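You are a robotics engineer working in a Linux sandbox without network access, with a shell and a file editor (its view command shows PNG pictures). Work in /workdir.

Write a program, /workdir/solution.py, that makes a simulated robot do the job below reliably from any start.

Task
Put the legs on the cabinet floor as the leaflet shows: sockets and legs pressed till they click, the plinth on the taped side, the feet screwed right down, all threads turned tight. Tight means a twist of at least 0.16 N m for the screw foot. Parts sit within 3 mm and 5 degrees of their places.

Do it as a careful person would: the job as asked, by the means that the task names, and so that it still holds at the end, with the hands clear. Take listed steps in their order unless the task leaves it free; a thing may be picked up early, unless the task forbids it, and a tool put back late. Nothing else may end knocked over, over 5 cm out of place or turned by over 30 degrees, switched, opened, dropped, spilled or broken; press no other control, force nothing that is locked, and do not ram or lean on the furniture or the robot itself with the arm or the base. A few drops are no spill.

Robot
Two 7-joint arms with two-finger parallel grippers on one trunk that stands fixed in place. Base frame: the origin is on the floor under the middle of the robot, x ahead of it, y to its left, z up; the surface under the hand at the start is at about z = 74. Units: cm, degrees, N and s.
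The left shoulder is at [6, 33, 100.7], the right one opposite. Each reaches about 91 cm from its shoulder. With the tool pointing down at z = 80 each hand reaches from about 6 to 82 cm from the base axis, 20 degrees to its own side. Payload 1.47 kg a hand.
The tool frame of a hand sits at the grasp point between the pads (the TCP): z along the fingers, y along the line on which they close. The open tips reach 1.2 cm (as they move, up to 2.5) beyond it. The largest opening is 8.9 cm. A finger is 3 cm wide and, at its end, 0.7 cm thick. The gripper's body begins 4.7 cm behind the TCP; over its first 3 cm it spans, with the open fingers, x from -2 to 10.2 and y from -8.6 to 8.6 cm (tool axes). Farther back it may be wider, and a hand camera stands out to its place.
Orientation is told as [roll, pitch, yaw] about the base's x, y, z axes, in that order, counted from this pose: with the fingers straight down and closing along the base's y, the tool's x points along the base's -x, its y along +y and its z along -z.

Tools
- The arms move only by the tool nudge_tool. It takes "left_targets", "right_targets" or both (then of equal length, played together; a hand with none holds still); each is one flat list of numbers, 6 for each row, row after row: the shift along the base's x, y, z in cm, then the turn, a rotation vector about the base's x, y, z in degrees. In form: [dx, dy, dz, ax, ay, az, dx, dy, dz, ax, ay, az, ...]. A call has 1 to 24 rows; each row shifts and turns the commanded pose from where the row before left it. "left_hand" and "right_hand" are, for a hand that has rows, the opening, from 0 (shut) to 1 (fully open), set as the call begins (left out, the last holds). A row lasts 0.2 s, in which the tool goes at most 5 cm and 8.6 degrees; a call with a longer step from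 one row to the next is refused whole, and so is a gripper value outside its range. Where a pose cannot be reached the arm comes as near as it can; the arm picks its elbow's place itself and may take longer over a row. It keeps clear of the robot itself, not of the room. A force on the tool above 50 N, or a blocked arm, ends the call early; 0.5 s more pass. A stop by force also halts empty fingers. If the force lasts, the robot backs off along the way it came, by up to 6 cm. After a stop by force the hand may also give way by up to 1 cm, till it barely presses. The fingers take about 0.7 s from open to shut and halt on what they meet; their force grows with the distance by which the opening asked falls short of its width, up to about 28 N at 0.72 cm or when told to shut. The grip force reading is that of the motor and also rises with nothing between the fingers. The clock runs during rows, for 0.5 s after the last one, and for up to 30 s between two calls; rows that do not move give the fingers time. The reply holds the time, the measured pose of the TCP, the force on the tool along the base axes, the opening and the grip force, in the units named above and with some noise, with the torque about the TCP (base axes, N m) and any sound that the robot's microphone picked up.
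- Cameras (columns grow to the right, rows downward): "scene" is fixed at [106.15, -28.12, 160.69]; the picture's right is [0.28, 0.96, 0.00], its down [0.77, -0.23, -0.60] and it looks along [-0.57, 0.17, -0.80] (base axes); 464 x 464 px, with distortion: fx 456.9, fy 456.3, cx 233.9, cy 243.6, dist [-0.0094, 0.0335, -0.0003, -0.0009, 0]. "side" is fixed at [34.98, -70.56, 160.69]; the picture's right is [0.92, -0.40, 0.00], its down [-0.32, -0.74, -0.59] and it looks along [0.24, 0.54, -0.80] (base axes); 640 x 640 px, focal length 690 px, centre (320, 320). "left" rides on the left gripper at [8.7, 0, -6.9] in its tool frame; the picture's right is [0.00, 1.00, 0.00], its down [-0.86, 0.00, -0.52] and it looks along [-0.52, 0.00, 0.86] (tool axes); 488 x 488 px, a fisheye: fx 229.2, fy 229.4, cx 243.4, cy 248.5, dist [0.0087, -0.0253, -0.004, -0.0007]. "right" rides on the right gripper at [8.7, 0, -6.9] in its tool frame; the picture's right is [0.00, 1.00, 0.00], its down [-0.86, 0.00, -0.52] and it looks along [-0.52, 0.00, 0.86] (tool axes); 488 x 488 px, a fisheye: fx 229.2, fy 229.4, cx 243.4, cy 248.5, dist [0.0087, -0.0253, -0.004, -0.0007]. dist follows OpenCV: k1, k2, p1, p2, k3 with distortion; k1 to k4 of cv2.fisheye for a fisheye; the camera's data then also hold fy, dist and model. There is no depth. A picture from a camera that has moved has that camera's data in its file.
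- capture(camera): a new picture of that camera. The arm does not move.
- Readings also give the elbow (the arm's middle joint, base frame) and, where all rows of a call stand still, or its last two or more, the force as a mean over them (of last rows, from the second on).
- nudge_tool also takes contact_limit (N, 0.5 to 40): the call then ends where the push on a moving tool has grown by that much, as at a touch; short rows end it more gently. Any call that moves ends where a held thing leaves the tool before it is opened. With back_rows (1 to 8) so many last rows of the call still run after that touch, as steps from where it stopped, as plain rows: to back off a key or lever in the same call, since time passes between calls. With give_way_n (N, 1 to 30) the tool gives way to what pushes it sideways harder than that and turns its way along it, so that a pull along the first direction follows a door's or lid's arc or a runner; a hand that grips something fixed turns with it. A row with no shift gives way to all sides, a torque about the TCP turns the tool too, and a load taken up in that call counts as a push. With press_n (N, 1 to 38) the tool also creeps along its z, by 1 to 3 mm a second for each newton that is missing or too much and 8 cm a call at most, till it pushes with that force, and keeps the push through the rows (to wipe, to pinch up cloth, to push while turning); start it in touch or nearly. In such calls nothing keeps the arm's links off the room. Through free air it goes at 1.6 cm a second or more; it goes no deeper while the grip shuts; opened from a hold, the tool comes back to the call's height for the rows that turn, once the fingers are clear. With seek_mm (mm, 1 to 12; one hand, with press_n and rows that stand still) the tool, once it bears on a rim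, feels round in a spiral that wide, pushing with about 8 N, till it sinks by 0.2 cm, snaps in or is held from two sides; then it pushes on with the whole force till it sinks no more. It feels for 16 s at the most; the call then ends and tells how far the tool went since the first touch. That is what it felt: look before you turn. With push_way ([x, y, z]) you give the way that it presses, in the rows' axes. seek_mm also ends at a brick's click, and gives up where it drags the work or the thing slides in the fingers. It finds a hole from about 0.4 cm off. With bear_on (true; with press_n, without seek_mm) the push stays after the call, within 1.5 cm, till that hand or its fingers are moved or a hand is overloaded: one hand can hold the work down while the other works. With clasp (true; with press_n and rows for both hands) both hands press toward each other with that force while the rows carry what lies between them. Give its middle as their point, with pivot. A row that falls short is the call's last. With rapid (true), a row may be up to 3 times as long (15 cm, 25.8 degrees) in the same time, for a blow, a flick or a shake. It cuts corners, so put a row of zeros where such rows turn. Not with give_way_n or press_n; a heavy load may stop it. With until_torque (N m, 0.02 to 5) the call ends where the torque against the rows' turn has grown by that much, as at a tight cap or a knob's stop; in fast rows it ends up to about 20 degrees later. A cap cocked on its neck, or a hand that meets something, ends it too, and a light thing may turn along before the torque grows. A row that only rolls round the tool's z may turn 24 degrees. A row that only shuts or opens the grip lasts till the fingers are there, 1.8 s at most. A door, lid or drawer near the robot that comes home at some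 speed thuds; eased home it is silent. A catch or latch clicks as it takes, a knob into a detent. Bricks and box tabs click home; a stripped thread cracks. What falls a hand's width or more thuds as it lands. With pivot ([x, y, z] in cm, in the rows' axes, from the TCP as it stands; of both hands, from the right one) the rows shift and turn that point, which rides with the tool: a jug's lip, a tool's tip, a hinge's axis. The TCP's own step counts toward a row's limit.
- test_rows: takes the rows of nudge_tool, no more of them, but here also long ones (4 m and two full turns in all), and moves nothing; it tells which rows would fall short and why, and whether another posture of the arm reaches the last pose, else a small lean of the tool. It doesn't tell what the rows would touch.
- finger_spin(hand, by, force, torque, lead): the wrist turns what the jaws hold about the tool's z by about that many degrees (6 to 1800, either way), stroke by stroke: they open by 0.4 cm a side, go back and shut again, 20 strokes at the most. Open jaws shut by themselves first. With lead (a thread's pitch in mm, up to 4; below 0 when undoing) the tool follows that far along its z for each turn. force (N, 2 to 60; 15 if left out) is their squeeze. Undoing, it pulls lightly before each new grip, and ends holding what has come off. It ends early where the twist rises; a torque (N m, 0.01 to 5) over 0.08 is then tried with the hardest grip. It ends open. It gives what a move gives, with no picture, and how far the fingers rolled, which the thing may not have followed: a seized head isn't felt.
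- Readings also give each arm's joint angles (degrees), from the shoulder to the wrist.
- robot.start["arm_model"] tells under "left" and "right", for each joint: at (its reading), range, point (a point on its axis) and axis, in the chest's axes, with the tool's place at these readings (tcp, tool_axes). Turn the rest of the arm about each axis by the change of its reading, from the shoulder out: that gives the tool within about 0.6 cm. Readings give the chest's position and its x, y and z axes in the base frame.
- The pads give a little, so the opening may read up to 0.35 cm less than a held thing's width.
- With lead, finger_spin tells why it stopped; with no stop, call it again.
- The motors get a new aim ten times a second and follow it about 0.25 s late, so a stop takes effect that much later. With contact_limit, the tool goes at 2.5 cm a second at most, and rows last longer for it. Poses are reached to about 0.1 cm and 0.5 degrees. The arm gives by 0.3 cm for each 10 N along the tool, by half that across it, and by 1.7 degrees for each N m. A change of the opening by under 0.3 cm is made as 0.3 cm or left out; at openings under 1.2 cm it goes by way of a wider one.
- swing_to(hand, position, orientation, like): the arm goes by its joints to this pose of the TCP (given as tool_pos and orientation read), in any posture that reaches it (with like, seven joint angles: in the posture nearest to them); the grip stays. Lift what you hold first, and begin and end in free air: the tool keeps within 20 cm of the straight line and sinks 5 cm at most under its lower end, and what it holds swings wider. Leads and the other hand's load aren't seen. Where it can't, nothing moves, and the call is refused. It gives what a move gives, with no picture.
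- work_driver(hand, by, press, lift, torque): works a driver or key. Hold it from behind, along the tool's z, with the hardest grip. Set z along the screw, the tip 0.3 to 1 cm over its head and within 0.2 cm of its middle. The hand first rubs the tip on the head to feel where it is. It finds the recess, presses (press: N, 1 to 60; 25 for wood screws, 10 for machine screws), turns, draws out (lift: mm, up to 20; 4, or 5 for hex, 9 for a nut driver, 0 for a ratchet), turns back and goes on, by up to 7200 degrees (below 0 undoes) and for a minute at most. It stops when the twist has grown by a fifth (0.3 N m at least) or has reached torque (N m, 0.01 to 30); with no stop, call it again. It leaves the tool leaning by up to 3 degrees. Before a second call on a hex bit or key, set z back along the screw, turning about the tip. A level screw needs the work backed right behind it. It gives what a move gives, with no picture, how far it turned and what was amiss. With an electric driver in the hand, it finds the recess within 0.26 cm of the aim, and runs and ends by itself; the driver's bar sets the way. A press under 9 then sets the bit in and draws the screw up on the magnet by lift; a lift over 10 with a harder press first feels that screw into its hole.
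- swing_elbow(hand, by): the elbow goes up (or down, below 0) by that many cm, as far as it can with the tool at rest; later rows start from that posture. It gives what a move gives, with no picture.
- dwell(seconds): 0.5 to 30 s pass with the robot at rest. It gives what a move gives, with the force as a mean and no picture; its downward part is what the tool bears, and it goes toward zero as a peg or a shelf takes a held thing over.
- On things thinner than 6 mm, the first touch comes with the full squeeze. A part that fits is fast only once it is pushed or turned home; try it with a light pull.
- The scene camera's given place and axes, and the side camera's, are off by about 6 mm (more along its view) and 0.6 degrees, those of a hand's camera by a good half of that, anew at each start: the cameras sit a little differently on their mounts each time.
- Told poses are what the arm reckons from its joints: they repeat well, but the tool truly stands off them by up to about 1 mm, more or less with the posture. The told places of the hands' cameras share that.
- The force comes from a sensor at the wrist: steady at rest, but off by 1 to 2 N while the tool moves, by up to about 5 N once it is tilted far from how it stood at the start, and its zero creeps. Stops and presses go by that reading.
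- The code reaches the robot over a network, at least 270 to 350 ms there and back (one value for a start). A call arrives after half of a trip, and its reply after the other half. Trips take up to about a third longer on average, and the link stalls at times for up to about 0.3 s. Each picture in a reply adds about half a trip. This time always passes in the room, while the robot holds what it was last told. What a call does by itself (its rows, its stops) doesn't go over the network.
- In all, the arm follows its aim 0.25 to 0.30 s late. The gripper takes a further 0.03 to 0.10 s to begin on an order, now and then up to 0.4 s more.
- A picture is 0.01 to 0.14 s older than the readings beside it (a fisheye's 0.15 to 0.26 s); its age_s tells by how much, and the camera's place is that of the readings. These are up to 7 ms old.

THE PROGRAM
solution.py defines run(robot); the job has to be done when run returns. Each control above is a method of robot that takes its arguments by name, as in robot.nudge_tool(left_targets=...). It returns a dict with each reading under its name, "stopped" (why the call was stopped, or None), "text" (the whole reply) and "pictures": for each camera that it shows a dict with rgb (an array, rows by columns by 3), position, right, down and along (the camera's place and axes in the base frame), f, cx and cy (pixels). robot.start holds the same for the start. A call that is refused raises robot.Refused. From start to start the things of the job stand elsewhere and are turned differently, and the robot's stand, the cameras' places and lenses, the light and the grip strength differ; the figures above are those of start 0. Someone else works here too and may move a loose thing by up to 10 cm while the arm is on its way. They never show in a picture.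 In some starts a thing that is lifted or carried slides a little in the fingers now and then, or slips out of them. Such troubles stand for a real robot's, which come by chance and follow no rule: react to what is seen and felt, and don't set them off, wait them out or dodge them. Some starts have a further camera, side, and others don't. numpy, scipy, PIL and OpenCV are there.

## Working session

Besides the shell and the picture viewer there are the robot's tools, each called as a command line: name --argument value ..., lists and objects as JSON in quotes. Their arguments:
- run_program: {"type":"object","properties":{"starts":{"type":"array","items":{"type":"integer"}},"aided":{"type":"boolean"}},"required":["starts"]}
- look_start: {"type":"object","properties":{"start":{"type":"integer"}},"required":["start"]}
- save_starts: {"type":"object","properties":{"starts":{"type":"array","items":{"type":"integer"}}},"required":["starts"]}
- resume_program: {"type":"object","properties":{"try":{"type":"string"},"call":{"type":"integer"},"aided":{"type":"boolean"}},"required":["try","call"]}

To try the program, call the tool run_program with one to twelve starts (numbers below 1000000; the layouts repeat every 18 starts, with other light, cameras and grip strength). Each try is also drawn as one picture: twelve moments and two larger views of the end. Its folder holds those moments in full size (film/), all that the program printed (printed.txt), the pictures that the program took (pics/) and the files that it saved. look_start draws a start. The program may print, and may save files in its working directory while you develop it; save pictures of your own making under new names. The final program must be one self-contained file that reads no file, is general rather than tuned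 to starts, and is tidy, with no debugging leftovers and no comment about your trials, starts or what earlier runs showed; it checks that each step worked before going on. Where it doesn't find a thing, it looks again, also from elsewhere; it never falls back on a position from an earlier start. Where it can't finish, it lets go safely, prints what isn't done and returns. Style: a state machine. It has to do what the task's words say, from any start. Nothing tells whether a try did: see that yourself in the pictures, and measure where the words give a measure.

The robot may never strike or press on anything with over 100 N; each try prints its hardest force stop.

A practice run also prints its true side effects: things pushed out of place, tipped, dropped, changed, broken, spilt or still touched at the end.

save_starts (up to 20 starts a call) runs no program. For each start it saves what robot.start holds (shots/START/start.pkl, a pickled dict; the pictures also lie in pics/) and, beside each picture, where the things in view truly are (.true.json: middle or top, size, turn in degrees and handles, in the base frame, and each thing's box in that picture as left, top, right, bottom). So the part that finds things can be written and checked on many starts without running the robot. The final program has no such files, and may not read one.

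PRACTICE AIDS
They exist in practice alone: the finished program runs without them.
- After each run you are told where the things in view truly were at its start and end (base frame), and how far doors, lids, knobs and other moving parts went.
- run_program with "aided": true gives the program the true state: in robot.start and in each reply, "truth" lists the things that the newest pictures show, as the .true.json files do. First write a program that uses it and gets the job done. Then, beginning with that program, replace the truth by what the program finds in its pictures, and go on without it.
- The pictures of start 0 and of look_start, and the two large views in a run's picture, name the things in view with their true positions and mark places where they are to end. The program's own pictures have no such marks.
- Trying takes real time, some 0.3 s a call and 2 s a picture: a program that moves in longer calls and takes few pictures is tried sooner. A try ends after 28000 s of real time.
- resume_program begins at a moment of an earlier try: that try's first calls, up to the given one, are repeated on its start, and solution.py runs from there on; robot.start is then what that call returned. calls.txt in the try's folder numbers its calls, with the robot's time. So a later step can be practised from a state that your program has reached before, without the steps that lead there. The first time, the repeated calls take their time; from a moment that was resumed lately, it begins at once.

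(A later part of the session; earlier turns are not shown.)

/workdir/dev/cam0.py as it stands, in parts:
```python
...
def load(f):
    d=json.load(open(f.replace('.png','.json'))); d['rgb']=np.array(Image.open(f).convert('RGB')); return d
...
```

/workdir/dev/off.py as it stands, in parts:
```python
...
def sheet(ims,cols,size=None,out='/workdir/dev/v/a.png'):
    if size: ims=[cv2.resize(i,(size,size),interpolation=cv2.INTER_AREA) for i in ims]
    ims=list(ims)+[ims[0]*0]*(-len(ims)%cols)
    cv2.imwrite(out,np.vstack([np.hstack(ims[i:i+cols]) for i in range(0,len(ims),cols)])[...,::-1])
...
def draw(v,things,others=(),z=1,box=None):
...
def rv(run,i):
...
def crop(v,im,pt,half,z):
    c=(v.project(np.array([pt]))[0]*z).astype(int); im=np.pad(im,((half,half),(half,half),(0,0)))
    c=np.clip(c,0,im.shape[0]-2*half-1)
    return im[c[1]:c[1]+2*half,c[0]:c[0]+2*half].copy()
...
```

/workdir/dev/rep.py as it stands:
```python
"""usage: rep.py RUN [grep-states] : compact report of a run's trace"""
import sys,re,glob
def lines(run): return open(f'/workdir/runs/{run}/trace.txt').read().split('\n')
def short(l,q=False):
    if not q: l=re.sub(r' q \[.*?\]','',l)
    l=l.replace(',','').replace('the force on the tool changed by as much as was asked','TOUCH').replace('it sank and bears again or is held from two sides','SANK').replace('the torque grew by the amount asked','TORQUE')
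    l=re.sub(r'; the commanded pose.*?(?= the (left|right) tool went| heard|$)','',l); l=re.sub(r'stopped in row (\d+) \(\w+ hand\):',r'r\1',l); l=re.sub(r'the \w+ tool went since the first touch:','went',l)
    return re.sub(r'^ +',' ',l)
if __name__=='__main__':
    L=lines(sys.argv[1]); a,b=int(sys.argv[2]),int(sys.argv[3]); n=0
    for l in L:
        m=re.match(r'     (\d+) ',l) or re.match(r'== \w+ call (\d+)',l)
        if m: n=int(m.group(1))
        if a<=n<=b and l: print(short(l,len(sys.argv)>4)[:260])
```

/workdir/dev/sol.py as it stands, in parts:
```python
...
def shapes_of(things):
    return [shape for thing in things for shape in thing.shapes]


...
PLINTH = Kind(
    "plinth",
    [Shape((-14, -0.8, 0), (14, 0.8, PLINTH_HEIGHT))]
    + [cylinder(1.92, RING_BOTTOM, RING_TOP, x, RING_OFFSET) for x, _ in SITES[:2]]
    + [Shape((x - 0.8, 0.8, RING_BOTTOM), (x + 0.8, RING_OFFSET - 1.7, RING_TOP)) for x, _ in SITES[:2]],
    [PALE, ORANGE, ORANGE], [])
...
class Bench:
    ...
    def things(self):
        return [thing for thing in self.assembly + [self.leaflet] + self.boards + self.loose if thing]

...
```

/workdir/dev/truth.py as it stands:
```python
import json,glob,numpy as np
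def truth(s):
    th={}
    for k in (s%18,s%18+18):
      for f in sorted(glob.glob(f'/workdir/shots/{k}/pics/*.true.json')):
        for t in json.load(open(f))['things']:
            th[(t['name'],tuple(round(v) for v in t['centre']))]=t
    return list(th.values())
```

View /workdir/dev/v/a.png

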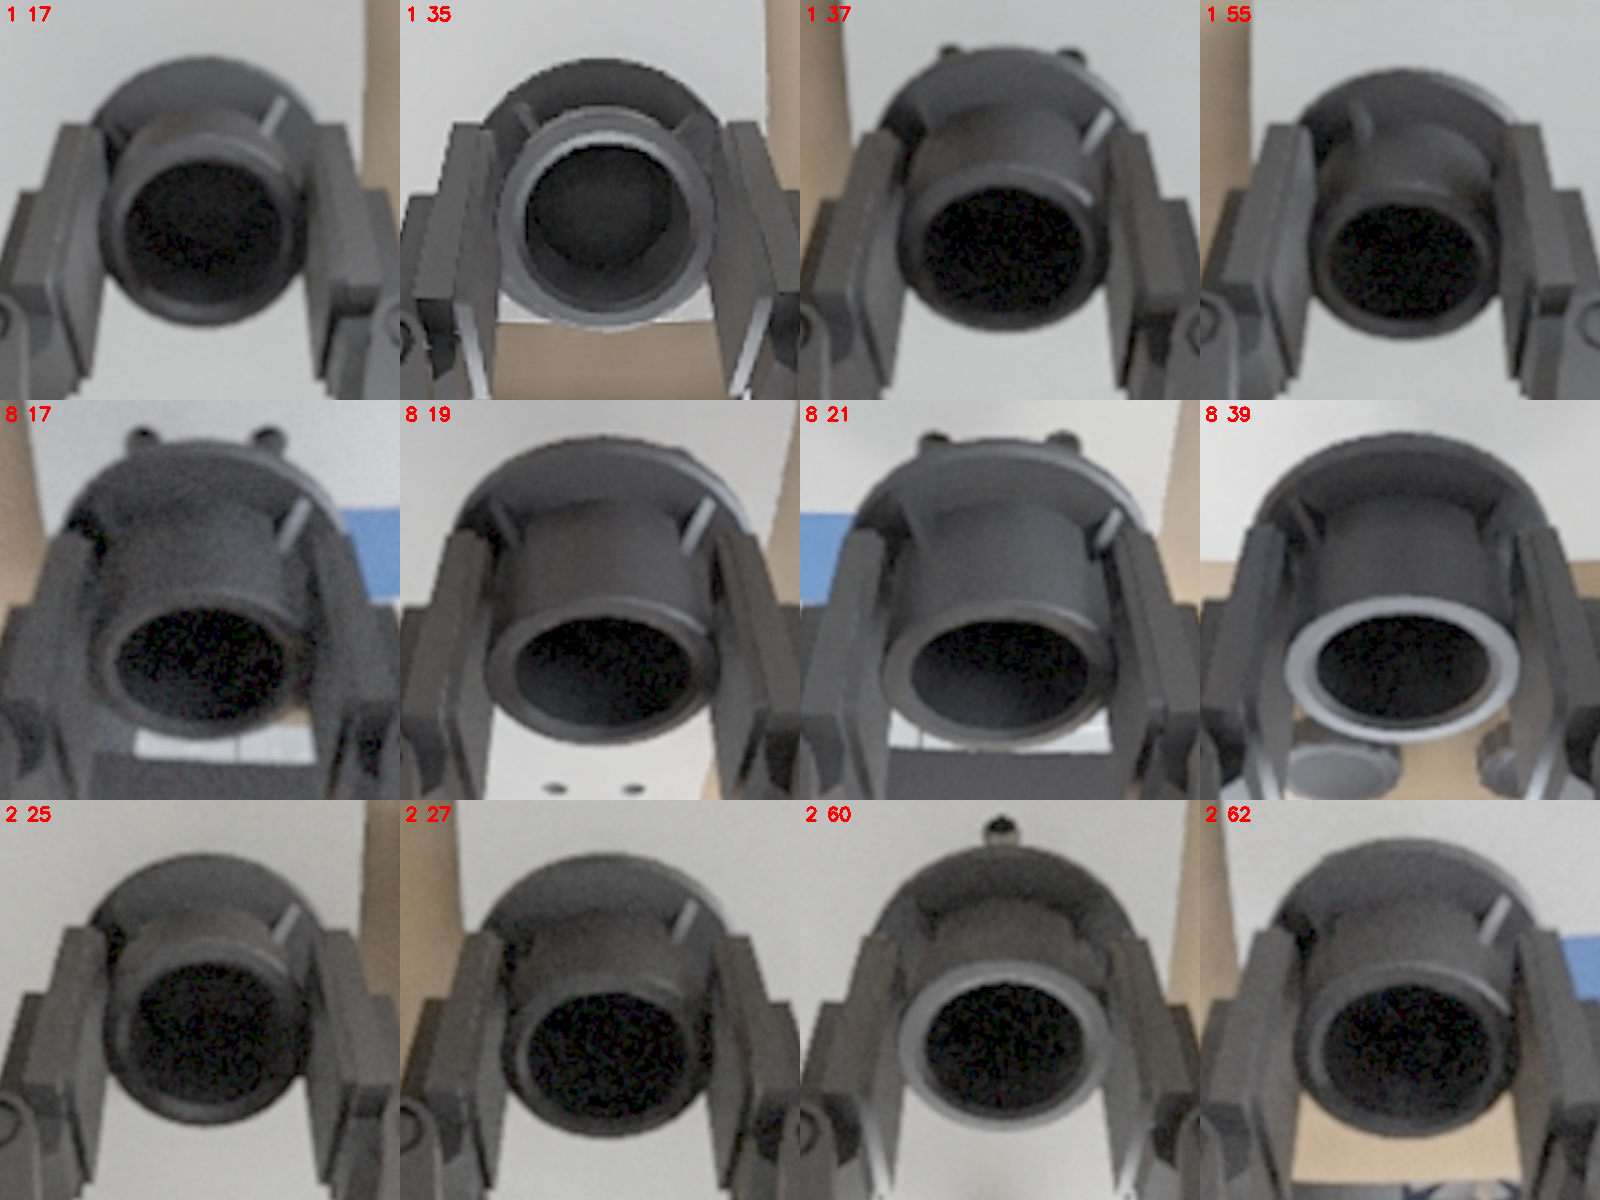

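```bash
cd /workdir; for s in 0 2 4 5 8 9 11 13 14 16 17; do echo "#### $s"; grep "SETBACK\|  move\|left the tool\|thud" runs/011_start$s/trace.txt | sed 's/  move \([a-z]*\) \(.\)[a-z]* cost \([^ ]*\) site \([^ ]*\) .* t\([0-9.]*\)) .* \(l[0-9]*\)\] .* \(l[0-9]*\)\].*/\1:\2:c\3:s\4:t\5:\6>\7/; s/  SETBACK/!!/; s/^ *\([0-9]*\) .*\(left the tool\).*/[\1 LEFT]/; s/^ *\([0-9]*\) .*\(thud\).*/[\1 THUD]/' | cut -c1-70 | uniq -c | awk '{c=$1; $1=""; printf "%s%s;", $0, (c>1?" x"c:"")}'; echo; done
```

```text
#### 0
 socket:r:c0.5:s0:t0.0:l10>l10; socket:l:c0.4:s1:t0.0:l10>l10; socket:r:c0.0:s2:t0.0:l0>l0; socket:l:c0.0:s3:t0.0:l0>l0; leg:l:c2.9:sNone:t90.0:l10>l10; leg:r:c9.0:s2:t90.0:l48>l42; leg:r:c0.0:s0:t0.0:l0>l0; leg:l:c0.0:s3:t0.0:l0>l0; leg:r:c0.0:s1:t0.0:l0>l0; plinth:r:c0.0:s0:t0.0:l0>l0; !! the plinth missed its place; foot:r:c1.1:s0:t0.0:l0>l0 x2; !! a foot does not get tight; !! the panel is not where it was x22;
#### 2
 socket:r:c2.2:s3:t0.0:l20>l20; socket:r:c0.5:s2:t0.0:l10>l10; !! the socket missed its place x3; socket:r:c1.2:s2:t0.0:l10>l10; !! the fingers did not take the socket; socket:r:c1.1:s2:t0.0:l10>l10; socket:l:c0.4:s0:t0.0:l10>l10; socket:r:c0.0:s1:t0.0:l0>l0; leg:r:c0.0:s1:t0.0:l0>l0; leg:r:c0.0:s3:t0.0:l0>l0; leg:l:c0.0:s0:t0.0:l0>l0; !! the leg missed its place; leg:l:c7.9:sNone:t90.0:l30>l10; leg:r:c13.4:s2:t90.0:l40>l50; plinth:r:c0.3:s0:t0.0:l0>l0; foot:r:c1.5:s2:t0.0:l10>l10 x2; foot:r:c1.1:s3:t0.0:l0>l0; !! the panel is not where it was x19;
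#### 4
 socket:l:c4.7:s2:t0.0:l30>l30; socket:r:c3.2:s3:t0.0:l20>l20; socket:r:c0.7:s1:t0.0:l10>l10; socket:l:c0.0:s0:t0.0:l0>l0; leg:l:c9.9:sNone:t90.0:l40>l20; leg:r:c11.2:s2:t90.0:l48>l42; leg:r:c1.0:s3:t0.0:l15>l15; leg:l:c0.4:s0:t0.0:l10>l10; leg:r:c0.0:s1:t0.0:l0>l0; plinth:r:c0.3:s0:t0.0:l0>l0; foot:r:c3.9:s2:t0.0:l25>l25 x2; foot:r:c2.4:s3:t0.0:l15>l15; !! the panel is not where it was x24;
#### 5
 socket:l:c1.1:s3:t0.0:l10>l10; socket:r:c0.5:s1:t0.0:l0>l0; socket:l:c0.5:s0:t0.0:l10>l10; socket:l:c0.0:s2:t0.0:l0>l0; leg:l:c5.3:sNone:t90.0:l20>l10; leg:r:c9.6:s0:t90.0:l48>l42; leg:r:c0.4:s3:t0.0:l10>l10; leg:r:c0.0:s1:t0.0:l0>l0; !! the leg missed its place x3; !! the right arm stopped: stopped in row 2 (right hand): the force on; leg:r:c0.0:s1:t0.0:l0>l0; leg:l:c0.0:s2:t0.0:l0>l0; plinth:r:c0.0:s0:t0.0:l0>l0; !! the plinth missed its place; !! the panel is not where it was; plinth:r:c2.7:s0:t0.0:l20>l20; !! the plinth missed its place; !! the panel is not where it was; plinth:r:c2.9:s0:t0.0:l20>l20; !! the plinth missed its place x3; plinth:r:c8.6:s0:t0.0:l20>l20; !! the plinth missed its place x3; plinth:r:c8.4:s0:t0.0:l20>l20; !! the plinth missed its place x3; plinth:r:c10.9:s0:t0.0:l10>l10; !! the plinth missed its place x3; plinth:r:c11.7:s0:t0.0:l10>l10; !! the plinth missed its place x3; plinth:r:c16.0:s0:t0.0:l10>l10; !! the plinth missed its place;
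#### 8
 socket:l:c0.0:s0:t0.0:l0>l0; socket:r:c0.0:s3:t0.0:l0>l0; socket:r:c0.0:s1:t0.0:l0>l0; !! the socket missed its place x3; socket:r:c0.8:s1:t0.0:l0>l0; socket:l:c0.0:s2:t0.0:l0>l0; leg:r:c11.1:s0:t90.0:l40>l50; leg:r:c0.0:s3:t0.0:l0>l0; leg:r:c0.0:s1:t0.0:l0>l0; leg:l:c0.0:s2:t0.0:l0>l0; plinth:r:c0.3:s0:t0.0:l0>l0; foot:r:c1.1:s2:t0.0:l0>l0; !! the foot missed its place x3; !! the right arm stopped: stopped in row 2 (right hand): the force on; foot:r:c2.8:s0:t50.0:l30>l20; !! the foot is not where it was; foot:r:c2.8:s0:t50.0:l30>l20; !! the foot is not where it was; foot:r:c1.1:s3:t0.0:l0>l0 x2; !! a foot does not get tight; foot:r:c1.1:s3:t0.0:l0>l0; !! the panel is not where it was; foot:r:c1.1:s3:t0.0:l0>l0; !! the panel is not where it was; foot:r:c1.1:s3:t0.0:l0>l0; !! the panel is not where it was; foot:r:c1.1:s3:t0.0:l0>l0; !! a foot does not get tight; foot:r:c1.1:s3:t0.0:l0>l0; !! a foot does not get tight; foot:r:c1.1:s3:t0.0:l0>l0; !! a foot does not get tight; foot:r:c1.1:s3:t0.0:l0>l0; foot:r:c2.8:s1:t50.0:l30>l20; !! the foot is not where it was; foot:r:c2.8:s1:t50.0:l30>l20; !! the foot is not where it was; foot:r:c2.8:s1:t50.0:l30>l20; !! the foot is not where it was; foot:r:c2.8:s1:t50.0:l30>l20; !! the foot is not where it was; foot:r:c2.8:s1:t50.0:l30>l20; !! the foot is not where it was; foot:r:c2.8:s1:t50.0:l30>l20; !! the foot is not where it was; foot:r:c2.8:s1:t50.0:l30>l20; !! the foot is not where it was; foot:r:c2.8:s1:t50.0:l30>l20; !! the foot is not where it was;
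#### 9
 socket:r:c3.4:s2:t0.0:l20>l20; socket:l:c2.7:s0:t0.0:l15>l15; socket:l:c1.0:s3:t0.0:l15>l15; socket:l:c0.0:s1:t0.0:l0>l0; leg:l:c0.8:s3:t0.0:l10>l10; [200 LEFT]; [ LEFT]; !! the left arm stopped: stopped in row 10 (left hand): the held thing; leg:r:c12.2:s3:t90.0:l48>l42; leg:l:c7.0:sNone:t90.0:l30>l10; leg:r:c10.9:s0:t90.0:l48>l42; leg:r:c0.7:s2:t0.0:l10>l10; leg:l:c0.0:s1:t0.0:l0>l0; !! no plinth can be taken x3;
#### 11
 socket:r:c0.8:s3:t0.0:l10>l10; socket:l:c0.4:s2:t0.0:l10>l10; socket:l:c0.0:s1:t0.0:l0>l0; socket:l:c0.0:s0:t0.0:l0>l0; leg:l:c0.4:s2:t0.0:l10>l10; leg:l:c0.0:s1:t0.0:l0>l0; leg:r:c0.0:s3:t0.0:l0>l0; leg:l:c0.0:s0:t0.0:l0>l0; plinth:r:c0.5:s0:t0.0:l0>l0; foot:r:c0.8:s2:t0.0:l10>l10 x2; foot:r:c1.1:s0:t0.0:l0>l0; !! the panel is not where it was x24;
#### 13
 socket:l:c1.5:s1:t0.0:l15>l15; socket:l:c0.0:s3:t0.0:l0>l0; socket:l:c0.0:s2:t0.0:l0>l0; socket:l:c0.0:s0:t0.0:l0>l0; leg:l:c0.0:s2:t0.0:l0>l0; leg:l:c0.0:s3:t0.0:l0>l0; leg:l:c0.0:s0:t0.0:l0>l0; !! no leg can be taken x3;
#### 14
 socket:r:c7.3:s3:t0.0:l35>l35; !! the socket missed its place x3; socket:r:c10.7:s3:t0.0:l40>l40; !! the fingers met something over the socket; socket:r:c13.3:s3:t0.0:l35>l35; !! the socket missed its place x3; socket:r:c14.4:s3:t0.0:l35>l35; socket:l:c1.9:s2:t0.0:l20>l20; !! the socket missed its place x3; socket:l:c7.5:s2:t24.0:l16>l40; !! the socket slipped out; [574 THUD]; socket:l:c4.1:sNone:t24.0:l31>l31; !! the fingers did not take the socket; socket:l:c4.0:sNone:t24.0:l31>l31; !! the fingers did not take the socket; socket:l:c4.0:sNone:t24.0:l31>l31; !! the fingers did not take the socket; socket:l:c0.8:s1:t0.0:l10>l10; [929 LEFT]; [ LEFT]; !! the left arm stopped: stopped in row 14 (left hand): the held thing; socket:r:c1.5:s1:t24.0:l4>l20; [1014 LEFT];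 [ LEFT]; !! the right arm stopped: stopped in row 5 (right hand): the held thin; socket:r:c1.0:s1:t24.0:l9>l15; socket:l:c0.0:s0:t0.0:l0>l0; !! no socket can be taken x3;
#### 16
 socket:l:c1.6:s2:t0.0:l15>l15; socket:r:c0.4:s3:t0.0:l10>l10; socket:r:c0.0:s1:t0.0:l0>l0; socket:l:c0.0:s0:t0.0:l0>l0; leg:l:c6.2:sNone:t90.0:l20>l10; leg:r:c10.4:s1:t90.0:l48>l42; leg:r:c0.0:s2:t0.0:l0>l0; leg:l:c0.0:s0:t0.0:l0>l0; leg:r:c0.0:s3:t0.0:l0>l0; plinth:r:c0.2:s0:t0.0:l0>l0; foot:r:c1.3:s2:t0.0:l0>l0 x2; !! a foot does not get tight; !! the panel is not where it was x23;
#### 17
 socket:r:c0.5:s3:t0.0:l10>l10; socket:l:c0.0:s2:t0.0:l0>l0; socket:l:c0.0:s0:t0.0:l0>l0; socket:r:c0.0:s1:t0.0:l0>l0; leg:l:c3.0:sNone:t90.0:l10>l0; leg:r:c9.0:s0:t90.0:l54>l36; leg:r:c0.0:s1:t0.0:l0>l0; leg:l:c0.0:s2:t0.0:l0>l0; leg:r:c0.0:s3:t0.0:l0>l0; plinth:r:c0.0:s0:t0.0:l0>l0; foot:r:c3.0:s2:t50.0:l30>l20; foot:r:c3.0:s2:t0.0:l30>l20; foot:r:c1.1:s3:t0.0:l0>l0 x2; !! a foot does not get tight; !! the panel is not where it was x23;
```

```bash
cd /workdir; f() { grep -n "move" runs/$1/trace.txt | head -0; }; grep "== choose" runs/011_start5/trace.txt | head -12; python dev/rep.py 011_start5 114 165 | cut -c1-220
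```

```text
== choose call 88 clock 104.6
== choose call 114 clock 179.0
== choose call 141 clock 228.8
== choose call 169 clock 285.2
== choose call 191 clock 335.8
== choose call 210 clock 375.7
== choose call 239 clock 430.4
== choose call 263 clock 471.0
== choose call 379 clock 668.6
== choose call 405 clock 740.0
== choose call 433 clock 787.5
== choose call 539 clock 923.1
 114 179.0 l nudge 3  [68.18 -3.89 83.69] [-0.3 10.1 97.9] F [0.1 -0.2 -0.2] T [0.02 0.01 0.01] w 5.8 
== choose call 114 clock 179.0
 move socket right cost 0.5 site 1 (51.39 19.08 76.40 y90.0 t0.0) [51.39 19.08 79.46 y-180 l0] [69.88 -19.77 78.85 y-84 l0] 0.7s
== pick call 114 clock 179.0
 117 185.7 l nudge 23 left_ha=1.0 [44.04 47.0 102.99] [0.0 0.2 100.3] F [0.0 -0.1 -0.2] T [0.0 -0.01 -0.01] w 8.87 
 118 187.1 l swing 0  [44.0 47.03 102.95] [0.0 0.1 100.3] F [-0.1 0.1 0.0] T [-0.02 -0.03 0.01] w 8.87 
 121 193.6 r nudge 24 right_h=0.66 [51.41 19.08 87.5] [0.1 0.1 179.9] F [0.3 -0.2 0.7] T [0.02 0.04 0.01] w 5.8 
 122 194.8 r dwell 0 seconds=0.5 [51.43 19.06 87.49] [0.1 0.1 179.9] F [-0.2 0.0 0.1] T [0.0 -0.03 0.0] w 5.8 
 view 18
 fit socket 1.00 (51.32 19.13 76.40 y90.0 t0.0) moved [-0.08  0.05  0.  ] [0. 0. 0.] err [-0.18  0.23  0.05] true yaw -90.0 tilt 0
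 124 196.6 r nudge 1  [51.28 19.05 84.39] [0.2 0.0 179.9] F [0.4 0.2 -0.5] T [-0.03 0.06 0.0] w 5.8 
 125 200.0 r nudge 13 contact=5 [51.35 19.1 79.45] [0.1 0.1 179.9] F [0.0 -0.1 0.2] T [0.02 0.0 0.0] w 5.8 
 127 202.1 r nudge 3 right_h=0.0 [51.34 19.12 79.47] [0.1 0.1 179.9] F [-0.1 0.1 0.3] T [0.0 0.0 0.0] w 3.92 
 128 204.1 r nudge 5  [51.33 19.15 84.46] [0.1 0.1 179.9] F [-0.1 0.2 -0.3] T [-0.03 -0.02 0.0] w 3.92 
== carry call 128 clock 204.1
 131 209.0 r nudge 17  [69.9 -19.74 83.88] [0.1 0.0 -83.5] F [0.4 0.0 0.2] T [0.01 0.05 0.0] w 3.92 
== aim call 131 clock 209.0
 132 210.3 r dwell 0 seconds=0.5 [69.88 -19.75 83.85] [0.0 0.0 -83.6] F [0.3 0.1 -0.4] T [-0.01 0.03 0.0] w 3.92 
 view 19
 fit socket 0.50 (69.88 -19.75 80.79 y-173.6 t0.0) moved [-0.  0. -0.] [-0. -0.  0.] err [-0.02  0.15 -0.06] true yaw 6.0 tilt 0
 fit socket 0.81 (69.89 -19.86 80.47 y-173.6 t2.0) moved [ 0.01 -0.11 -0.32] [ 2.   0.2 -0. ] err [-0.    0.01 -0.38] true yaw 6.0 tilt 0
 fit panel 0.99 (59.88 -13.50 75.80 y7.4 t0.0) moved [ 0.28 -0.11  0.  ] [0.  0.  0.9] err [-0.02  0.2  -0.  ] true yaw 7.0 tilt 0
== insert call 133 clock 210.3
 134 212.4 r nudge 2  [70.21 -19.56 80.72] [-0.1 -2.0 -82.5] F [0.2 0.1 0.0] T [-0.01 0.04 0.0] w 3.92 
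 135 214.9 r nudge 11 contact=7 [70.27 -19.58 79.71] [-0.1 -2.1 -82.5] F [0.1 -0.3 0.8] T [-0.03 -0.01 -0.02] w 3.92 r8 TOUCH
 136 218.5 r nudge 24 contact=22 [70.3 -19.57 79.35] [0.0 -2.1 -82.4] F [0.7 -1.0 0.3] T [-0.04 0.04 -0.03] w 3.92 r14 TOUCH
 137 219.8 r dwell 0 seconds=0.5 [70.29 -19.57 79.35] [0.1 -2.1 -82.4] F [2.6 -0.6 -0.3] T [-0.02 -0.04 -0.01] w 3.92 
 138 224.5 r nudge 24 contact=39 [70.32 -19.43 79.09] [-0.1 -2.1 -82.4] F [-0.5 -1.2 3.0] T [-0.02 0.04 -0.01] w 3.92 r19 TOUCH
 139 225.8 r dwell 0 seconds=0.5 [70.31 -19.44 79.1] [0.1 -2.0 -82.4] F [3.4 0.1 1.8] T [0.03 -0.05 -0.01] w 3.92 
 140 227.4 r nudge 3 right_h=0.66 [70.21 -19.49 79.0] [0.1 -2.0 -82.4] F [0.1 -0.1 0.2] T [0.03 0.01 0.0] w 5.8 
 141 228.8 r nudge 3  [70.19 -19.56 84.04] [0.2 -2.0 -82.4] F [0.2 0.1 0.2] T [-0.03 0.03 -0.01] w 5.8 
== choose call 141 clock 228.8
 move socket left cost 0.5 site 0 (73.62 19.06 76.40 y90.0 t0.0) [73.42 19.06 79.68 y-180 l10] [51.40 -21.98 79.08 y97 l10] 0.4s
== pick call 141 clock 228.8
 144 234.9 r nudge 17 right_h=1.0 [44.05 -46.96 102.9] [0.0 0.1 -100.2] F [0.1 0.3 0.3] T [-0.04 0.01 0.0] w 8.87 
 145 238.8 r swing 0  [43.99 -47.0 102.98] [0.0 0.1 -100.5] F [0.1 0.0 0.1] T [0.01 0.01 0.0] w 8.87 
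 148 243.9 l nudge 17 left_ha=0.66 [73.4 19.04 87.48] [0.1 9.9 180.0] F [0.2 0.2 0.0] T [-0.03 0.02 -0.02] w 5.8 
 149 245.2 l dwell 0 seconds=0.5 [73.37 19.05 87.51] [0.1 9.9 -180.0] F [0.2 0.2 0.0] T [-0.03 0.03 -0.01] w 5.8 
 view 20
 fit socket 1.00 (73.61 18.99 76.40 y90.0 t0.0) moved [-0.   -0.07  0.  ] [0. 0. 0.] err [-0.09  0.09  0.05] true yaw -90.0 tilt 0
 151 247.6 l nudge 1  [73.47 18.98 84.77] [0.1 9.9 -180.0] F [0.2 0.2 0.3] T [-0.03 0.03 0.0] w 5.8 
 152 251.9 l nudge 13 contact=5 [73.42 19.0 79.69] [0.1 9.9 -180.0] F [0.0 0.1 0.2] T [-0.01 0.0 0.0] w 5.8 
 154 253.9 l nudge 3 left_ha=0.0 [73.42 18.98 79.7] [0.2 9.9 -180.0] F [-0.1 0.0 0.0] T [0.0 -0.01 0.01] w 3.92 
 155 255.9 l nudge 5  [73.43 19.05 84.72] [0.2 9.9 -180.0] F [0.2 0.1 0.0] T [-0.01 0.03 -0.01] w 3.92 
== carry call 155 clock 255.9
 158 261.1 l nudge 18  [51.39 -21.99 84.12] [-0.3 10.2 97.4] F [0.3 0.0 0.2] T [0.0 0.03 0.0] w 3.92 
== aim call 158 clock 261.1
 159 262.3 l dwell 0 seconds=0.5 [51.37 -21.97 84.11] [-0.2 10.1 97.4] F [0.1 0.2 0.1] T [-0.03 0.0 0.0] w 3.92 
 view 21
 fit socket 1.00 (51.41 -22.19 80.84 y7.4 t0.2) moved [ 0.   -0.03  0.01] [0. 0. 0.] err [0.01 0.01 0.09] true yaw -173.0 tilt 0
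 fit socket 1.00 (51.41 -22.20 80.89 y7.4 t1.6) moved [ 0.   -0.03  0.06] [1.7 0.2 0. ] err [ 0.01 -0.02  0.14] true yaw -173.0 tilt 0
 fit panel 0.76 (59.90 -13.66 75.80 y7.6 t0.0) moved [ 0.03 -0.15  0.  ] [0.  0.  0.2] err [ 0.    0.04 -0.  ] true yaw 8.0 tilt 0
== insert call 160 clock 262.3
 161 265.1 l nudge 2  [51.49 -22.16 80.71] [-0.2 10.1 97.4] F [-0.1 0.2 -0.2] T [-0.03 -0.01 -0.01] w 3.92 
 162 267.2 l nudge 11 contact=7 [51.52 -22.14 80.11] [-0.2 10.0 97.4] F [0.0 1.2 -0.1] T [0.03 0.02 -0.03] w 3.92 r7 TOUCH
 163 270.4 l nudge 3 press_n=22 seek_mm=4 [51.52 -22.16 79.55] [0.0 10.6 97.9] F [0.4 0.2 -0.1] T [-0.06 0.04 0.03] w 3.92 r3 SANK went [0.0 0.01 -0.55]
 164 273.7 l nudge 24 contact=22 [51.59 -22.35 79.43] [-0.1 10.8 97.9] F [-0.6 -1.2 -0.3] T [-0.11 -0.15 0.19] w 3.92 r13 TOUCH
 165 275.0 l dwell 0 seconds=0.5 [51.57 -22.3 79.44] [0.0 10.9 97.8] F [-0.9 -2.4 -0.3] T [-0.17 -0.11 0.12] w 3.92 
```

```bash
cd /workdir/dev; cat > tr.py <<'E'
"""tr.py RUN : how the true things changed from view to view"""
import sys,pickle,math
L=pickle.load(open(f'/workdir/runs/{sys.argv[1]}/views.pkl','rb')); a,b=(int(x) for x in sys.argv[2:4]) if len(sys.argv)>2 else (0,9999)
seen=[]
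for i,d in enumerate(L):
    new=[]
    for t in d['truth'] or []:
        if 'board' in t['name'] and 'plinth' not in t['name'] or 'leaflet' in t['name']: continue
        k=(t['name'].split()[-1] if 'plinth' not in t['name'] else 'plinth',t['centre'],t['yaw'],t['tilt'])
        if not any(k[0]==s[0] and math.dist(k[1],s[1])<0.15 and abs(k[3]-s[3])<2 and (k[0] in('leg','foot') or abs((k[2]-s[2]+180)%360-180)<1.5) for s in seen): seen.append(k); new.append(k)
    if new and a<=i<=b: print(i,d['n'],d['tag'],d['side'][0],'; '.join('%s %s y%d t%d'%(k[0],' '.join(map(str,k[1])),k[2],k[3]) for k in new))
E
python tr.py 011_start5 16 60 | cut -c1-250; cd ..; python dev/rep.py 011_start5 165 169; python dev/rep.py 011_start5 183 191
```

```text
17 107 aim l socket 68.1 -3.8 81.7 y-173 t0
18 123 pick r panel 59.9 -13.7 74.9 y7 t0; socket 68.3 -4.0 76.7 y-173 t0
19 133 aim r socket 69.9 -19.9 81.7 y6 t0
20 150 pick l socket 70.4 -19.7 77.1 y8 t3
21 160 aim l socket 51.4 -22.2 81.6 y-173 t0
22 174 pick l socket 51.6 -22.4 77.1 y-172 t3
23 184 aim l socket 49.4 -6.6 81.6 y-172 t0
24 196 pick l socket 69.9 -20.0 77.1 y5 t2; socket 49.5 -5.9 76.7 y-175 t1; socket 68.4 -4.2 76.7 y-175 t0; socket 51.0 -21.9 77.1 y-175 t3
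25 206 aim l leg 60.0 -13.1 82.1 y98 t90
26 220 pick r leg 59.8 -12.7 77.2 y95 t90
27 230 aim r leg 50.9 -21.9 85.1 y76 t1
28 244 pick r socket 51.0 -21.8 76.6 y-175 t0; leg 51.0 -21.8 80.1 y76 t0
29 254 aim r leg 68.3 -4.1 85.1 y-104 t0
30 268 pick r leg 68.3 -4.2 80.1 y-98 t0
31 278 aim r leg 69.7 -20.0 84.3 y-103 t1
32 284 aim r socket 69.7 -19.9 77.2 y6 t6; leg 69.5 -19.9 84.4 y-100 t3; socket 68.3 -4.1 76.6 y-175 t0
33 290 aim r leg 69.4 -19.8 84.3 y-99 t3
49 398 aim r leg 69.8 -20.1 85.1 y-158 t1
50 414 pick l socket 69.9 -20.2 76.8 y5 t4; leg 70.1 -20.2 80.3 y-160 t4
51 424 aim l leg 49.2 -5.8 85.3 y-115 t0
52 442 pick r leg 49.5 -6.0 80.1 y-116 t0
53 452 aim r plinth 60.6 -22.7 84.3 y5 t0
54 458 aim r panel 59.8 -13.7 75.6 y6 t2; plinth 60.7 -22.7 84.5 y6 t11; socket 70.2 -20.2 77.3 y5 t5; leg 70.5 -20.0 80.8 y-159 t5; socket 49.7 -6.1 77.5 y-174 t2; leg 68.7 -4.2 80.3 y-98 t2; socket 68.6 -4.3 76.9 y-174 t2; leg 49.8 -6.0 80.9 y-116 
55 470 survey r panel 60.5 -14.4 74.9 y8 t0; plinth 62.6 -46.0 79.8 y4 t0; socket 71.1 -20.4 76.8 y8 t3; leg 71.3 -20.3 80.3 y-156 t3; socket 49.9 -7.3 76.7 y-172 t0; leg 68.7 -4.6 80.1 y-96 t0; socket 68.7 -4.6 76.7 y-172 t0; leg 49.9 -7.3 80.1 y-11
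 165 275.0 l dwell 0 seconds=0.5 [51.57 -22.3 79.44] [0.0 10.9 97.8] F [-0.9 -2.4 -0.3] T [-0.17 -0.11 0.12] w 3.92 
 166 280.0 l nudge 24 contact=39 [51.61 -22.34 79.34] [0.1 11.0 97.8] F [-1.2 -1.9 2.2] T [-0.15 0.13 -0.09] w 3.92 r21 TOUCH
 167 281.3 l dwell 0 seconds=0.5 [51.59 -22.31 79.34] [0.0 11.1 97.7] F [0.1 -3.6 1.7] T [-0.18 0.06 -0.1] w 3.92 
 168 283.7 l nudge 3 left_ha=0.66 [51.56 -22.17 79.21] [-0.2 10.6 97.7] F [-0.1 -0.1 0.0] T [0.02 -0.01 0.01] w 5.8 
 169 285.2 l nudge 3  [51.49 -22.16 84.08] [-0.2 10.6 97.7] F [0.1 0.1 0.1] T [0.0 0.0 0.0] w 5.8 
== choose call 169 clock 285.2
 move socket left cost 0.0 site 2 (58.79 19.07 76.40 y90.0 t0.0) [58.79 19.07 79.46 y-180 l0] [49.36 -6.50 78.85 y98 l0] 0.2s
== pick call 169 clock 285.2
 183 306.1 l dwell 0 seconds=0.5 [49.35 -6.53 83.81] [-0.1 0.0 97.5] F [0.1 -0.1 0.0] T [0.02 0.02 0.01] w 3.92 
 view 23
 fit socket 0.56 (49.35 -6.50 80.79 y7.5 t0.1) moved [-0.    0.03  0.04] [0. 0. 0.] err [-0.05  0.1   0.04] true yaw -172.0 tilt 0
 fit socket 0.56 (49.35 -6.50 80.82 y7.5 t0.8) moved [-0.    0.03  0.06] [0.8 0.1 0. ] err [-0.05  0.09  0.07] true yaw -172.0 tilt 0
 fit panel 0.93 (59.93 -13.50 75.80 y7.7 t0.0) moved [0.03 0.16 0.  ] [0. 0. 0.] err [-0.07  0.1  -0.  ] true yaw 8.0 tilt 0
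== insert call 184 clock 306.1
 185 308.0 l nudge 2  [49.37 -6.42 80.48] [-0.2 0.1 97.5] F [-0.2 -0.2 -0.2] T [0.01 -0.03 0.02] w 3.92 
 186 310.0 l nudge 11 contact=7 [49.44 -6.36 79.59] [-0.1 0.0 97.5] F [0.7 -0.4 -0.1] T [0.02 -0.04 -0.01] w 3.92 r6 TOUCH
 187 327.5 l nudge 3 press_n=22 seek_mm=4 [49.32 -5.88 79.19] [1.6 -0.4 94.5] F [-6.9 -2.4 11.0] T [-0.11 0.23 -0.16] w 3.92  went [-0.09 0.5 -0.42]
 188 331.0 l nudge 24 contact=22 [49.49 -5.9 78.6] [0.8 -0.4 94.7] F [-2.9 1.5 2.8] T [0.04 0.07 -0.05] w 3.92 r14 TOUCH heard: snap
 189 332.3 l dwell 0 seconds=0.5 [49.49 -5.91 78.61] [0.8 -0.5 94.7] F [-3.3 1.8 2.9] T [0.05 0.04 -0.1] w 3.92 
 190 334.4 l nudge 3 left_ha=0.66 [49.49 -5.9 78.61] [0.8 -0.4 94.7] F [-0.2 -0.2 0.2] T [0.03 -0.04 0.0] w 5.8 
 191 335.8 l nudge 3  [49.61 -5.91 83.6] [0.8 -0.4 94.7] F [0.0 -0.2 -0.2] T [0.03 -0.01 0.0] w 5.8 
== choose call 191 clock 335.8
 move leg left cost 5.3 site None (81.03 11.10 75.43 y72.2 t90.0) [81.85 14.94 76.50 y162 l20] [59.84 -12.81 78.35 y-82 l10] 8.8s
== pick call 191 clock 335.8
```

```bash
cd /workdir/dev; cat > a2.py <<'E'
import sys,re,glob
from rep import lines
kind=sys.argv[1]
for run in sorted(glob.glob('/workdir/runs/%s_*'%sys.argv[2])):
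    run=run.split('/')[-1]; L=lines(run); st=None; mv=None; out=[]; res=[]
    for i,l in enumerate(L):
        if l.startswith('== '): st=l.split()[1]
        if l.startswith('  move'):
            if mv and out: res.append(mv+' '+' | '.join(out[:2]))
            mv=None; out=[]
            if 'move '+kind in l:
                m=re.search(r'move \w+ (\w+) cost (\S+) site (\S+) \(.* y(\S+) t(\S+)\) \[.* y(\S+) l(\S+)\] \[.* y(\S+) l(\S+)\]',l)
                if m[3]!='None': mv='l%s'%(m[9])
        if mv and st=='aim' and 'fit '+kind in l and 'fit '+kind in L[i-1]:
            m=re.search(r'fit \w+ (\S+) .* t(\S+)\) moved \[(.*?)\].*err \[(.*)\] true yaw (\S+) tilt (\S+)',l)
            m0=re.search(r'fit \w+ (\S+) .* t(\S+)\) moved \[(.*?)\].*err \[(.*)\] true yaw (\S+) tilt (\S+)',L[i-1])
            if m:
                u=m if float(m[1])>float(m0[1])+0.15 else m0
                e=[float(x) for x in u[4].split()]
                out.append('%sT%s e%.1f,%.1f'%('S' if u is m else '',m[6],(e[0]**2+e[1]**2)**.5,e[2]))
        if mv and st=='insert' and 'seek' in l and out: out[-1]+=' k'
        if mv and 'SETBACK' in l and out: out[-1]+=' X'
        if mv and 'snap' in l and out: out[-1]+='*'
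        if mv and l.startswith('== press'): out[-1]+=' P'
    if mv and out: res.append(mv+' '+' | '.join(out[:2]))
    print(run[9:],'; '.join(res[:6]))
E
python a2.py leg 011; python a2.py plinth 011;  python a2.py foot 011
```

```text
0 l42 T1 e0.1,-0.0*; l0 T0 e0.1,-0.0*; l0 T1 e0.1,-0.1*; l0 T0 e0.1,-0.0*
1 
11 l10 T0 e0.2,0.0*; l0 T0 e0.1,-0.1*; l0 T0 e0.1,-0.0*; l0 T0 e0.1,-0.0*
13 l0 T1 e0.2,-0.0*; l0 T0 e0.2,-0.0 k*; l0 T0 e0.0,-0.0* X X X
14 
16 l42 ST2 e0.1,0.1*; l0 T0 e0.2,-0.1*; l0 T0 e0.1,0.1*; l0 T1 e0.1,-0.1 k*
17 l36 T0 e0.1,0.0*; l0 T0 e0.1,-0.1*; l0 T0 e0.1,-0.0*; l0 T0 e0.1,-0.1*
2 l0 T0 e0.1,-0.1*; l0 T1 e0.1,-0.1*; l0 ST0 e0.5,0.7 k X | T1 e0.5,0.7 k*; l50 T1 e0.1,-0.0*
4 l42 T1 e0.1,0.0*; l15 T1 e0.0,-0.1*; l10 T1 e0.1,-0.0*; l0 T1 e0.1,-0.1*
5 l42 T1 e0.1,-0.1*; l10 T0 e0.2,-0.1*; l0 ST1 e0.4,0.3 k X | T3 e0.3,0.3 k X; l0 T1 e0.2,-0.1 k*; l0 ST0 e0.2,-0.2*
8 l50 T1 e0.0,0.1*; l0 T0 e0.2,-0.1*; l0 T0 e0.1,0.0*; l0 T0 e0.1,-0.0*
9 l42 T1 e0.0,0.0*; l42 T2 e0.1,-0.0 k*; l10 T1 e0.1,-0.1*; l0 T1 e0.1,-0.0* X X X
0 l0 ST0 e0.1,-0.0 k X | ST12 e0.1,0.1 k
1 
11 l0 T0 e0.0,-0.0 k
13 
14 
16 l0 T0 e0.1,-0.1
17 l0 T0 e0.2,0.0
2 l0 T0 e0.1,-0.1
4 l0 ST1 e0.1,0.0
5 l0 T0 e0.1,-0.1 k X | ST11 e0.1,-0.1 X; l20 T0 e0.0,-0.0 k X | ST14 e0.1,-0.1 X; l20 T1 e0.2,-0.0 k X | ST5 e0.1,-0.3 k X; l20 T0 e0.1,-0.0 k X | ST6 e0.1,-0.0 k X; l20 T0 e0.1,-0.0 k X | ST7 e0.1,-0.2 k X; l10 T0 e0.1,-0.0 k X | ST2 e0.2,-0.1 k X
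8 l0 ST0 e0.1,0.2
9 
0 l0 T1 e0.0,0.1 k
1 
11 l10 T0 e0.1,0.1; l0 ST0 e0.1,0.0 X X X X X X X X X X X X X X X X X X X X X X X X
13 
14 
16 l0 T0 e0.1,0.0
17 l20 T0 e0.0,0.0; l0 T0 e0.1,0.1
2 l10 T0 e0.1,0.0; l0 T0 e0.0,0.0 X X X X X X X X X X X X X X X X X X X
4 l25 T1 e0.1,-0.1; l15 T0 e0.1,0.0 X X X X X X X X X X X X X X X X X X X X X X X X
5 
8 l0 T0 e0.1,0.1 k X | T2 e0.1,0.0 k X; l0 T0 e0.1,-0.0
9 
```

```bash
cd /workdir/dev; python - <<'E'
from rep import *
import re
def show(run,pat,n0,n1,k=0):
    L=lines(run); idx=[i for i,l in enumerate(L) if pat in l][k]
    for l in L[idx-n0:idx+n1]:
        if ' dwell' in l or l.startswith('=='): continue
        print(short(l)[:200])
print('--- 0 plinth'); show('011_start0','plinth missed',12,16)
print('--- 8 foot'); show('011_start8','foot missed',11,2)
E
python tr.py 011_start8 40 70 | cut -c1-200 | tail -12
```

```text
--- 0 plinth
 316 555.8 r nudge 15  [66.65 -16.93 87.02] [0.0 -0.4 -94.2] F [-0.5 0.2 -2.0] T [-0.03 -0.1 0.0] w 1.52 
 view 35
 fit plinth 0.44 (66.61 -16.97 80.84 y85.7 t0.4) moved [0.   0.04 0.02] [ 0. -0. -0.] err [ 0.02 -0.24  0.04] true yaw 86.0 tilt 0
 fit plinth 0.60 (66.63 -16.62 80.79 y85.7 t0.6) moved [ 0.03  0.38 -0.03] [ 1.  -0.1 -0. ] err [ 0.05  0.06 -0.  ] true yaw 86.0 tilt 0
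 fit panel 0.89 (54.71 -16.09 75.81 y85.6 t0.0) moved [-0.08 -0.02  0.  ] [ 0.   0.  -0.1] err [-0.09  0.01  0.01] true yaw 85.0 tilt 0
 319 559.4 r nudge 2  [66.54 -17.33 86.73] [-0.3 -1.4 -94.2] F [-0.6 0.2 -2.2] T [-0.03 -0.1 0.0] w 1.48 
 320 561.4 r nudge 23 contact=7 [66.59 -17.29 86.21] [-0.5 -1.0 -94.3] F [-0.1 0.1 -1.2] T [0.09 -0.11 -0.07] w 1.48 r6 TOUCH
 321 567.5 r nudge 3 press_n=8 seek_mm=4 [66.63 -17.38 84.36] [-3.2 5.1 -93.3] F [1.0 -0.4 -0.9] T [-0.03 -0.09 0.04] w 1.48 r3 SANK went [0.07 -0.09 -1.83]
 322 569.0 r nudge 3  [66.64 -17.35 86.77] [-2.5 5.6 -93.1] F [-1.0 -0.4 -9.5] T [0.34 -0.58 0.13] w 1.52 
 SETBACK the plinth missed its place
 view 36
 fit plinth 0.21 (66.47 -16.36 80.68 y86.9 t7.1) moved [-0.   -0.02  0.01] [ 0. -0. -0.] err [ 0.    0.08 -0.03] true yaw 87.0 tilt 12
 fit plinth 0.86 (66.50 -16.00 80.85 y86.6 t12.0) moved [0.02 0.34 0.18] [ 5.1 -0.3 -0.2] err [0.01 0.14 0.09] true yaw 87.0 tilt 12
 fit panel 0.70 (54.58 -16.00 75.81 y86.1 t0.0) moved [-0.13  0.09  0.  ] [0.  0.  0.5] err [-0.32  0.   -0.39] true yaw 86.0 tilt 1
 325 573.5 r nudge 3  [66.48 -17.05 86.75] [-0.6 -6.5 -94.5] F [-0.6 -0.1 -2.3] T [0.01 -0.11 0.01] w 1.48 
 326 576.9 r nudge 23 contact=7 [66.54 -17.04 84.15] [-0.4 -6.0 -94.5] F [3.3 0.9 -2.5] T [0.01 -0.18 -0.04] w 1.48 r13 TOUCH
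 327 584.3 r nudge 3 press_n=8 seek_mm=4 [66.63 -16.75 81.87] [-3.2 -13.7 -93.8] F [-1.1 0.1 -1.4] T [0.09 -0.15 0.06] w 1.48 r3 SANK went [0.07 0.26 -2.23]
 328 586.0 r nudge 3 right_h=0.46 [66.65 -16.74 81.87] [-3.2 -13.8 -93.8] F [-0.5 0.1 0.0] T [-0.01 -0.09 0.02] w 4.16 
 329 587.5 r nudge 3  [66.68 -16.66 86.87] [-3.2 -13.7 -93.8] F [-0.7 0.1 -0.3] T [-0.02 -0.11 0.02] w 4.16 
 move foot right cost 1.1 site 0 (67.52 -36.27 74.70 y0.0 t0.0) [67.52 -36.27 78.93 y140 l0] [61.42 -25.99 87.79 y-174 l0] 4.1s
--- 8 foot
 view 53
 fit foot 0.76 (56.92 -9.10 88.50 y41.0 t0.5) moved [-0.02 -0.01  0.01] [ 0. -0. -0.] err [-0.09 -0.01  0.1 ] true yaw -45.0 tilt 0
 fit foot 0.84 (56.88 -9.11 88.47 y41.0 t0.4) moved [-0.06 -0.02 -0.02] [-0.   0.1  0. ] err [-0.12 -0.02  0.07] true yaw -45.0 tilt 0
 fit panel 0.80 (48.56 -18.90 75.80 y-88.6 t0.0) moved [-0.   -0.12  0.  ] [0.  0.  0.3] err [-0.04 -0.1  -0.  ] true yaw -89.0 tilt 0
 442 840.0 r nudge 3  [56.84 -9.18 88.75] [-0.3 0.4 -158.4] F [0.6 0.0 0.5] T [-0.03 0.09 0.0] w 4.8 
 443 841.7 r nudge 8 contact=7 [56.86 -9.2 88.76] [-0.3 0.4 -158.5] F [0.7 0.2 0.2] T [-0.01 0.11 -0.01] w 4.8 r4 TOUCH
 444 859.2 r nudge 3 press_n=8 seek_mm=4 [57.18 -9.91 88.27] [-2.5 0.5 -158.3] F [1.3 5.3 7.9] T [0.45 0.1 -0.03] w 4.8  went [0.21 -0.75 -0.5]
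 445 861.1 r nudge 5  [57.07 -10.46 92.25] [-1.5 -0.4 -158.6] F [0.7 0.0 -0.8] T [-0.01 0.11 -0.01] w 4.8 
 SETBACK the foot missed its place
45 351 aim r leg 57.5 -28.2 85.1 y-126 t0
46 362 pick r leg 57.4 -28.1 80.1 y-126 t0
47 372 aim r leg 41.3 -28.4 85.1 y-114 t0
48 387 pick l leg 41.4 -28.5 80.1 y-114 t1
49 397 aim l leg 56.8 -9.2 85.1 y-87 t0
50 412 pick r leg 57.1 -9.3 80.5 y-87 t2; socket 57.0 -9.2 77.1 y-89 t2
51 422 aim r plinth 39.4 -19.1 83.9 y-89 t0
52 431 pick r plinth 39.5 -19.0 79.2 y-89 t0
53 441 aim r foot 57.0 -9.1 90.0 y-45 t0
54 447 aim r panel 48.7 -19.3 74.9 y-90 t0; plinth 39.6 -19.3 79.2 y-90 t0; socket 57.2 -28.8 76.7 y-90 t0; leg 57.2 -10.2 84.5 y-88 t2; foot 57.1 -10.4 89.5 y-45 t2; socket 41.2 -28.8 76.7 y-90 t0; l
55 453 aim r leg 57.1 -9.9 85.1 y-88 t2; foot 57.0 -10.0 90.1 y-46 t2; socket 57.2 -9.8 81.6 y-90 t2
56 467 survey r leg 39.5 -47.4 79.1 y-156 t93; foot 37.6 -42.8 78.9 y-158 t93; socket 40.8 -50.6 79.2 y-156 t93; socket 41.0 -9.8 76.6 y-90 t0; leg 41.0 -9.8 80.1 y31 t0
```

```bash
cd /workdir/dev; grep -B8 "leg missed" ../runs/011_start2/trace.txt | grep view | head -1; cat > x2.py <<'E'
from off import *
ims=[]
for run,i in (('011_start5',19),('011_start5',23),('011_start5',31),('011_start2',68),('011_start0',35),('011_start8',51)):
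    v=rv(run,i)
    if v.d['tag']!='aim': print(run,i,v.d['tag']); continue
    im=draw(v,[v.part,v.things[0]],shapes_of(v.things[1:]) if 0 else (),z=3 if v.part.kind is not PLINTH else 1)
    if v.part.kind is PLINTH: ims.append(cv2.resize(im,(488,488)))
    else: ims.append(crop(v,im,v.part.middle,244,3))
sheet(ims,3)
E
python x2.py
```

```text
(no output)
```

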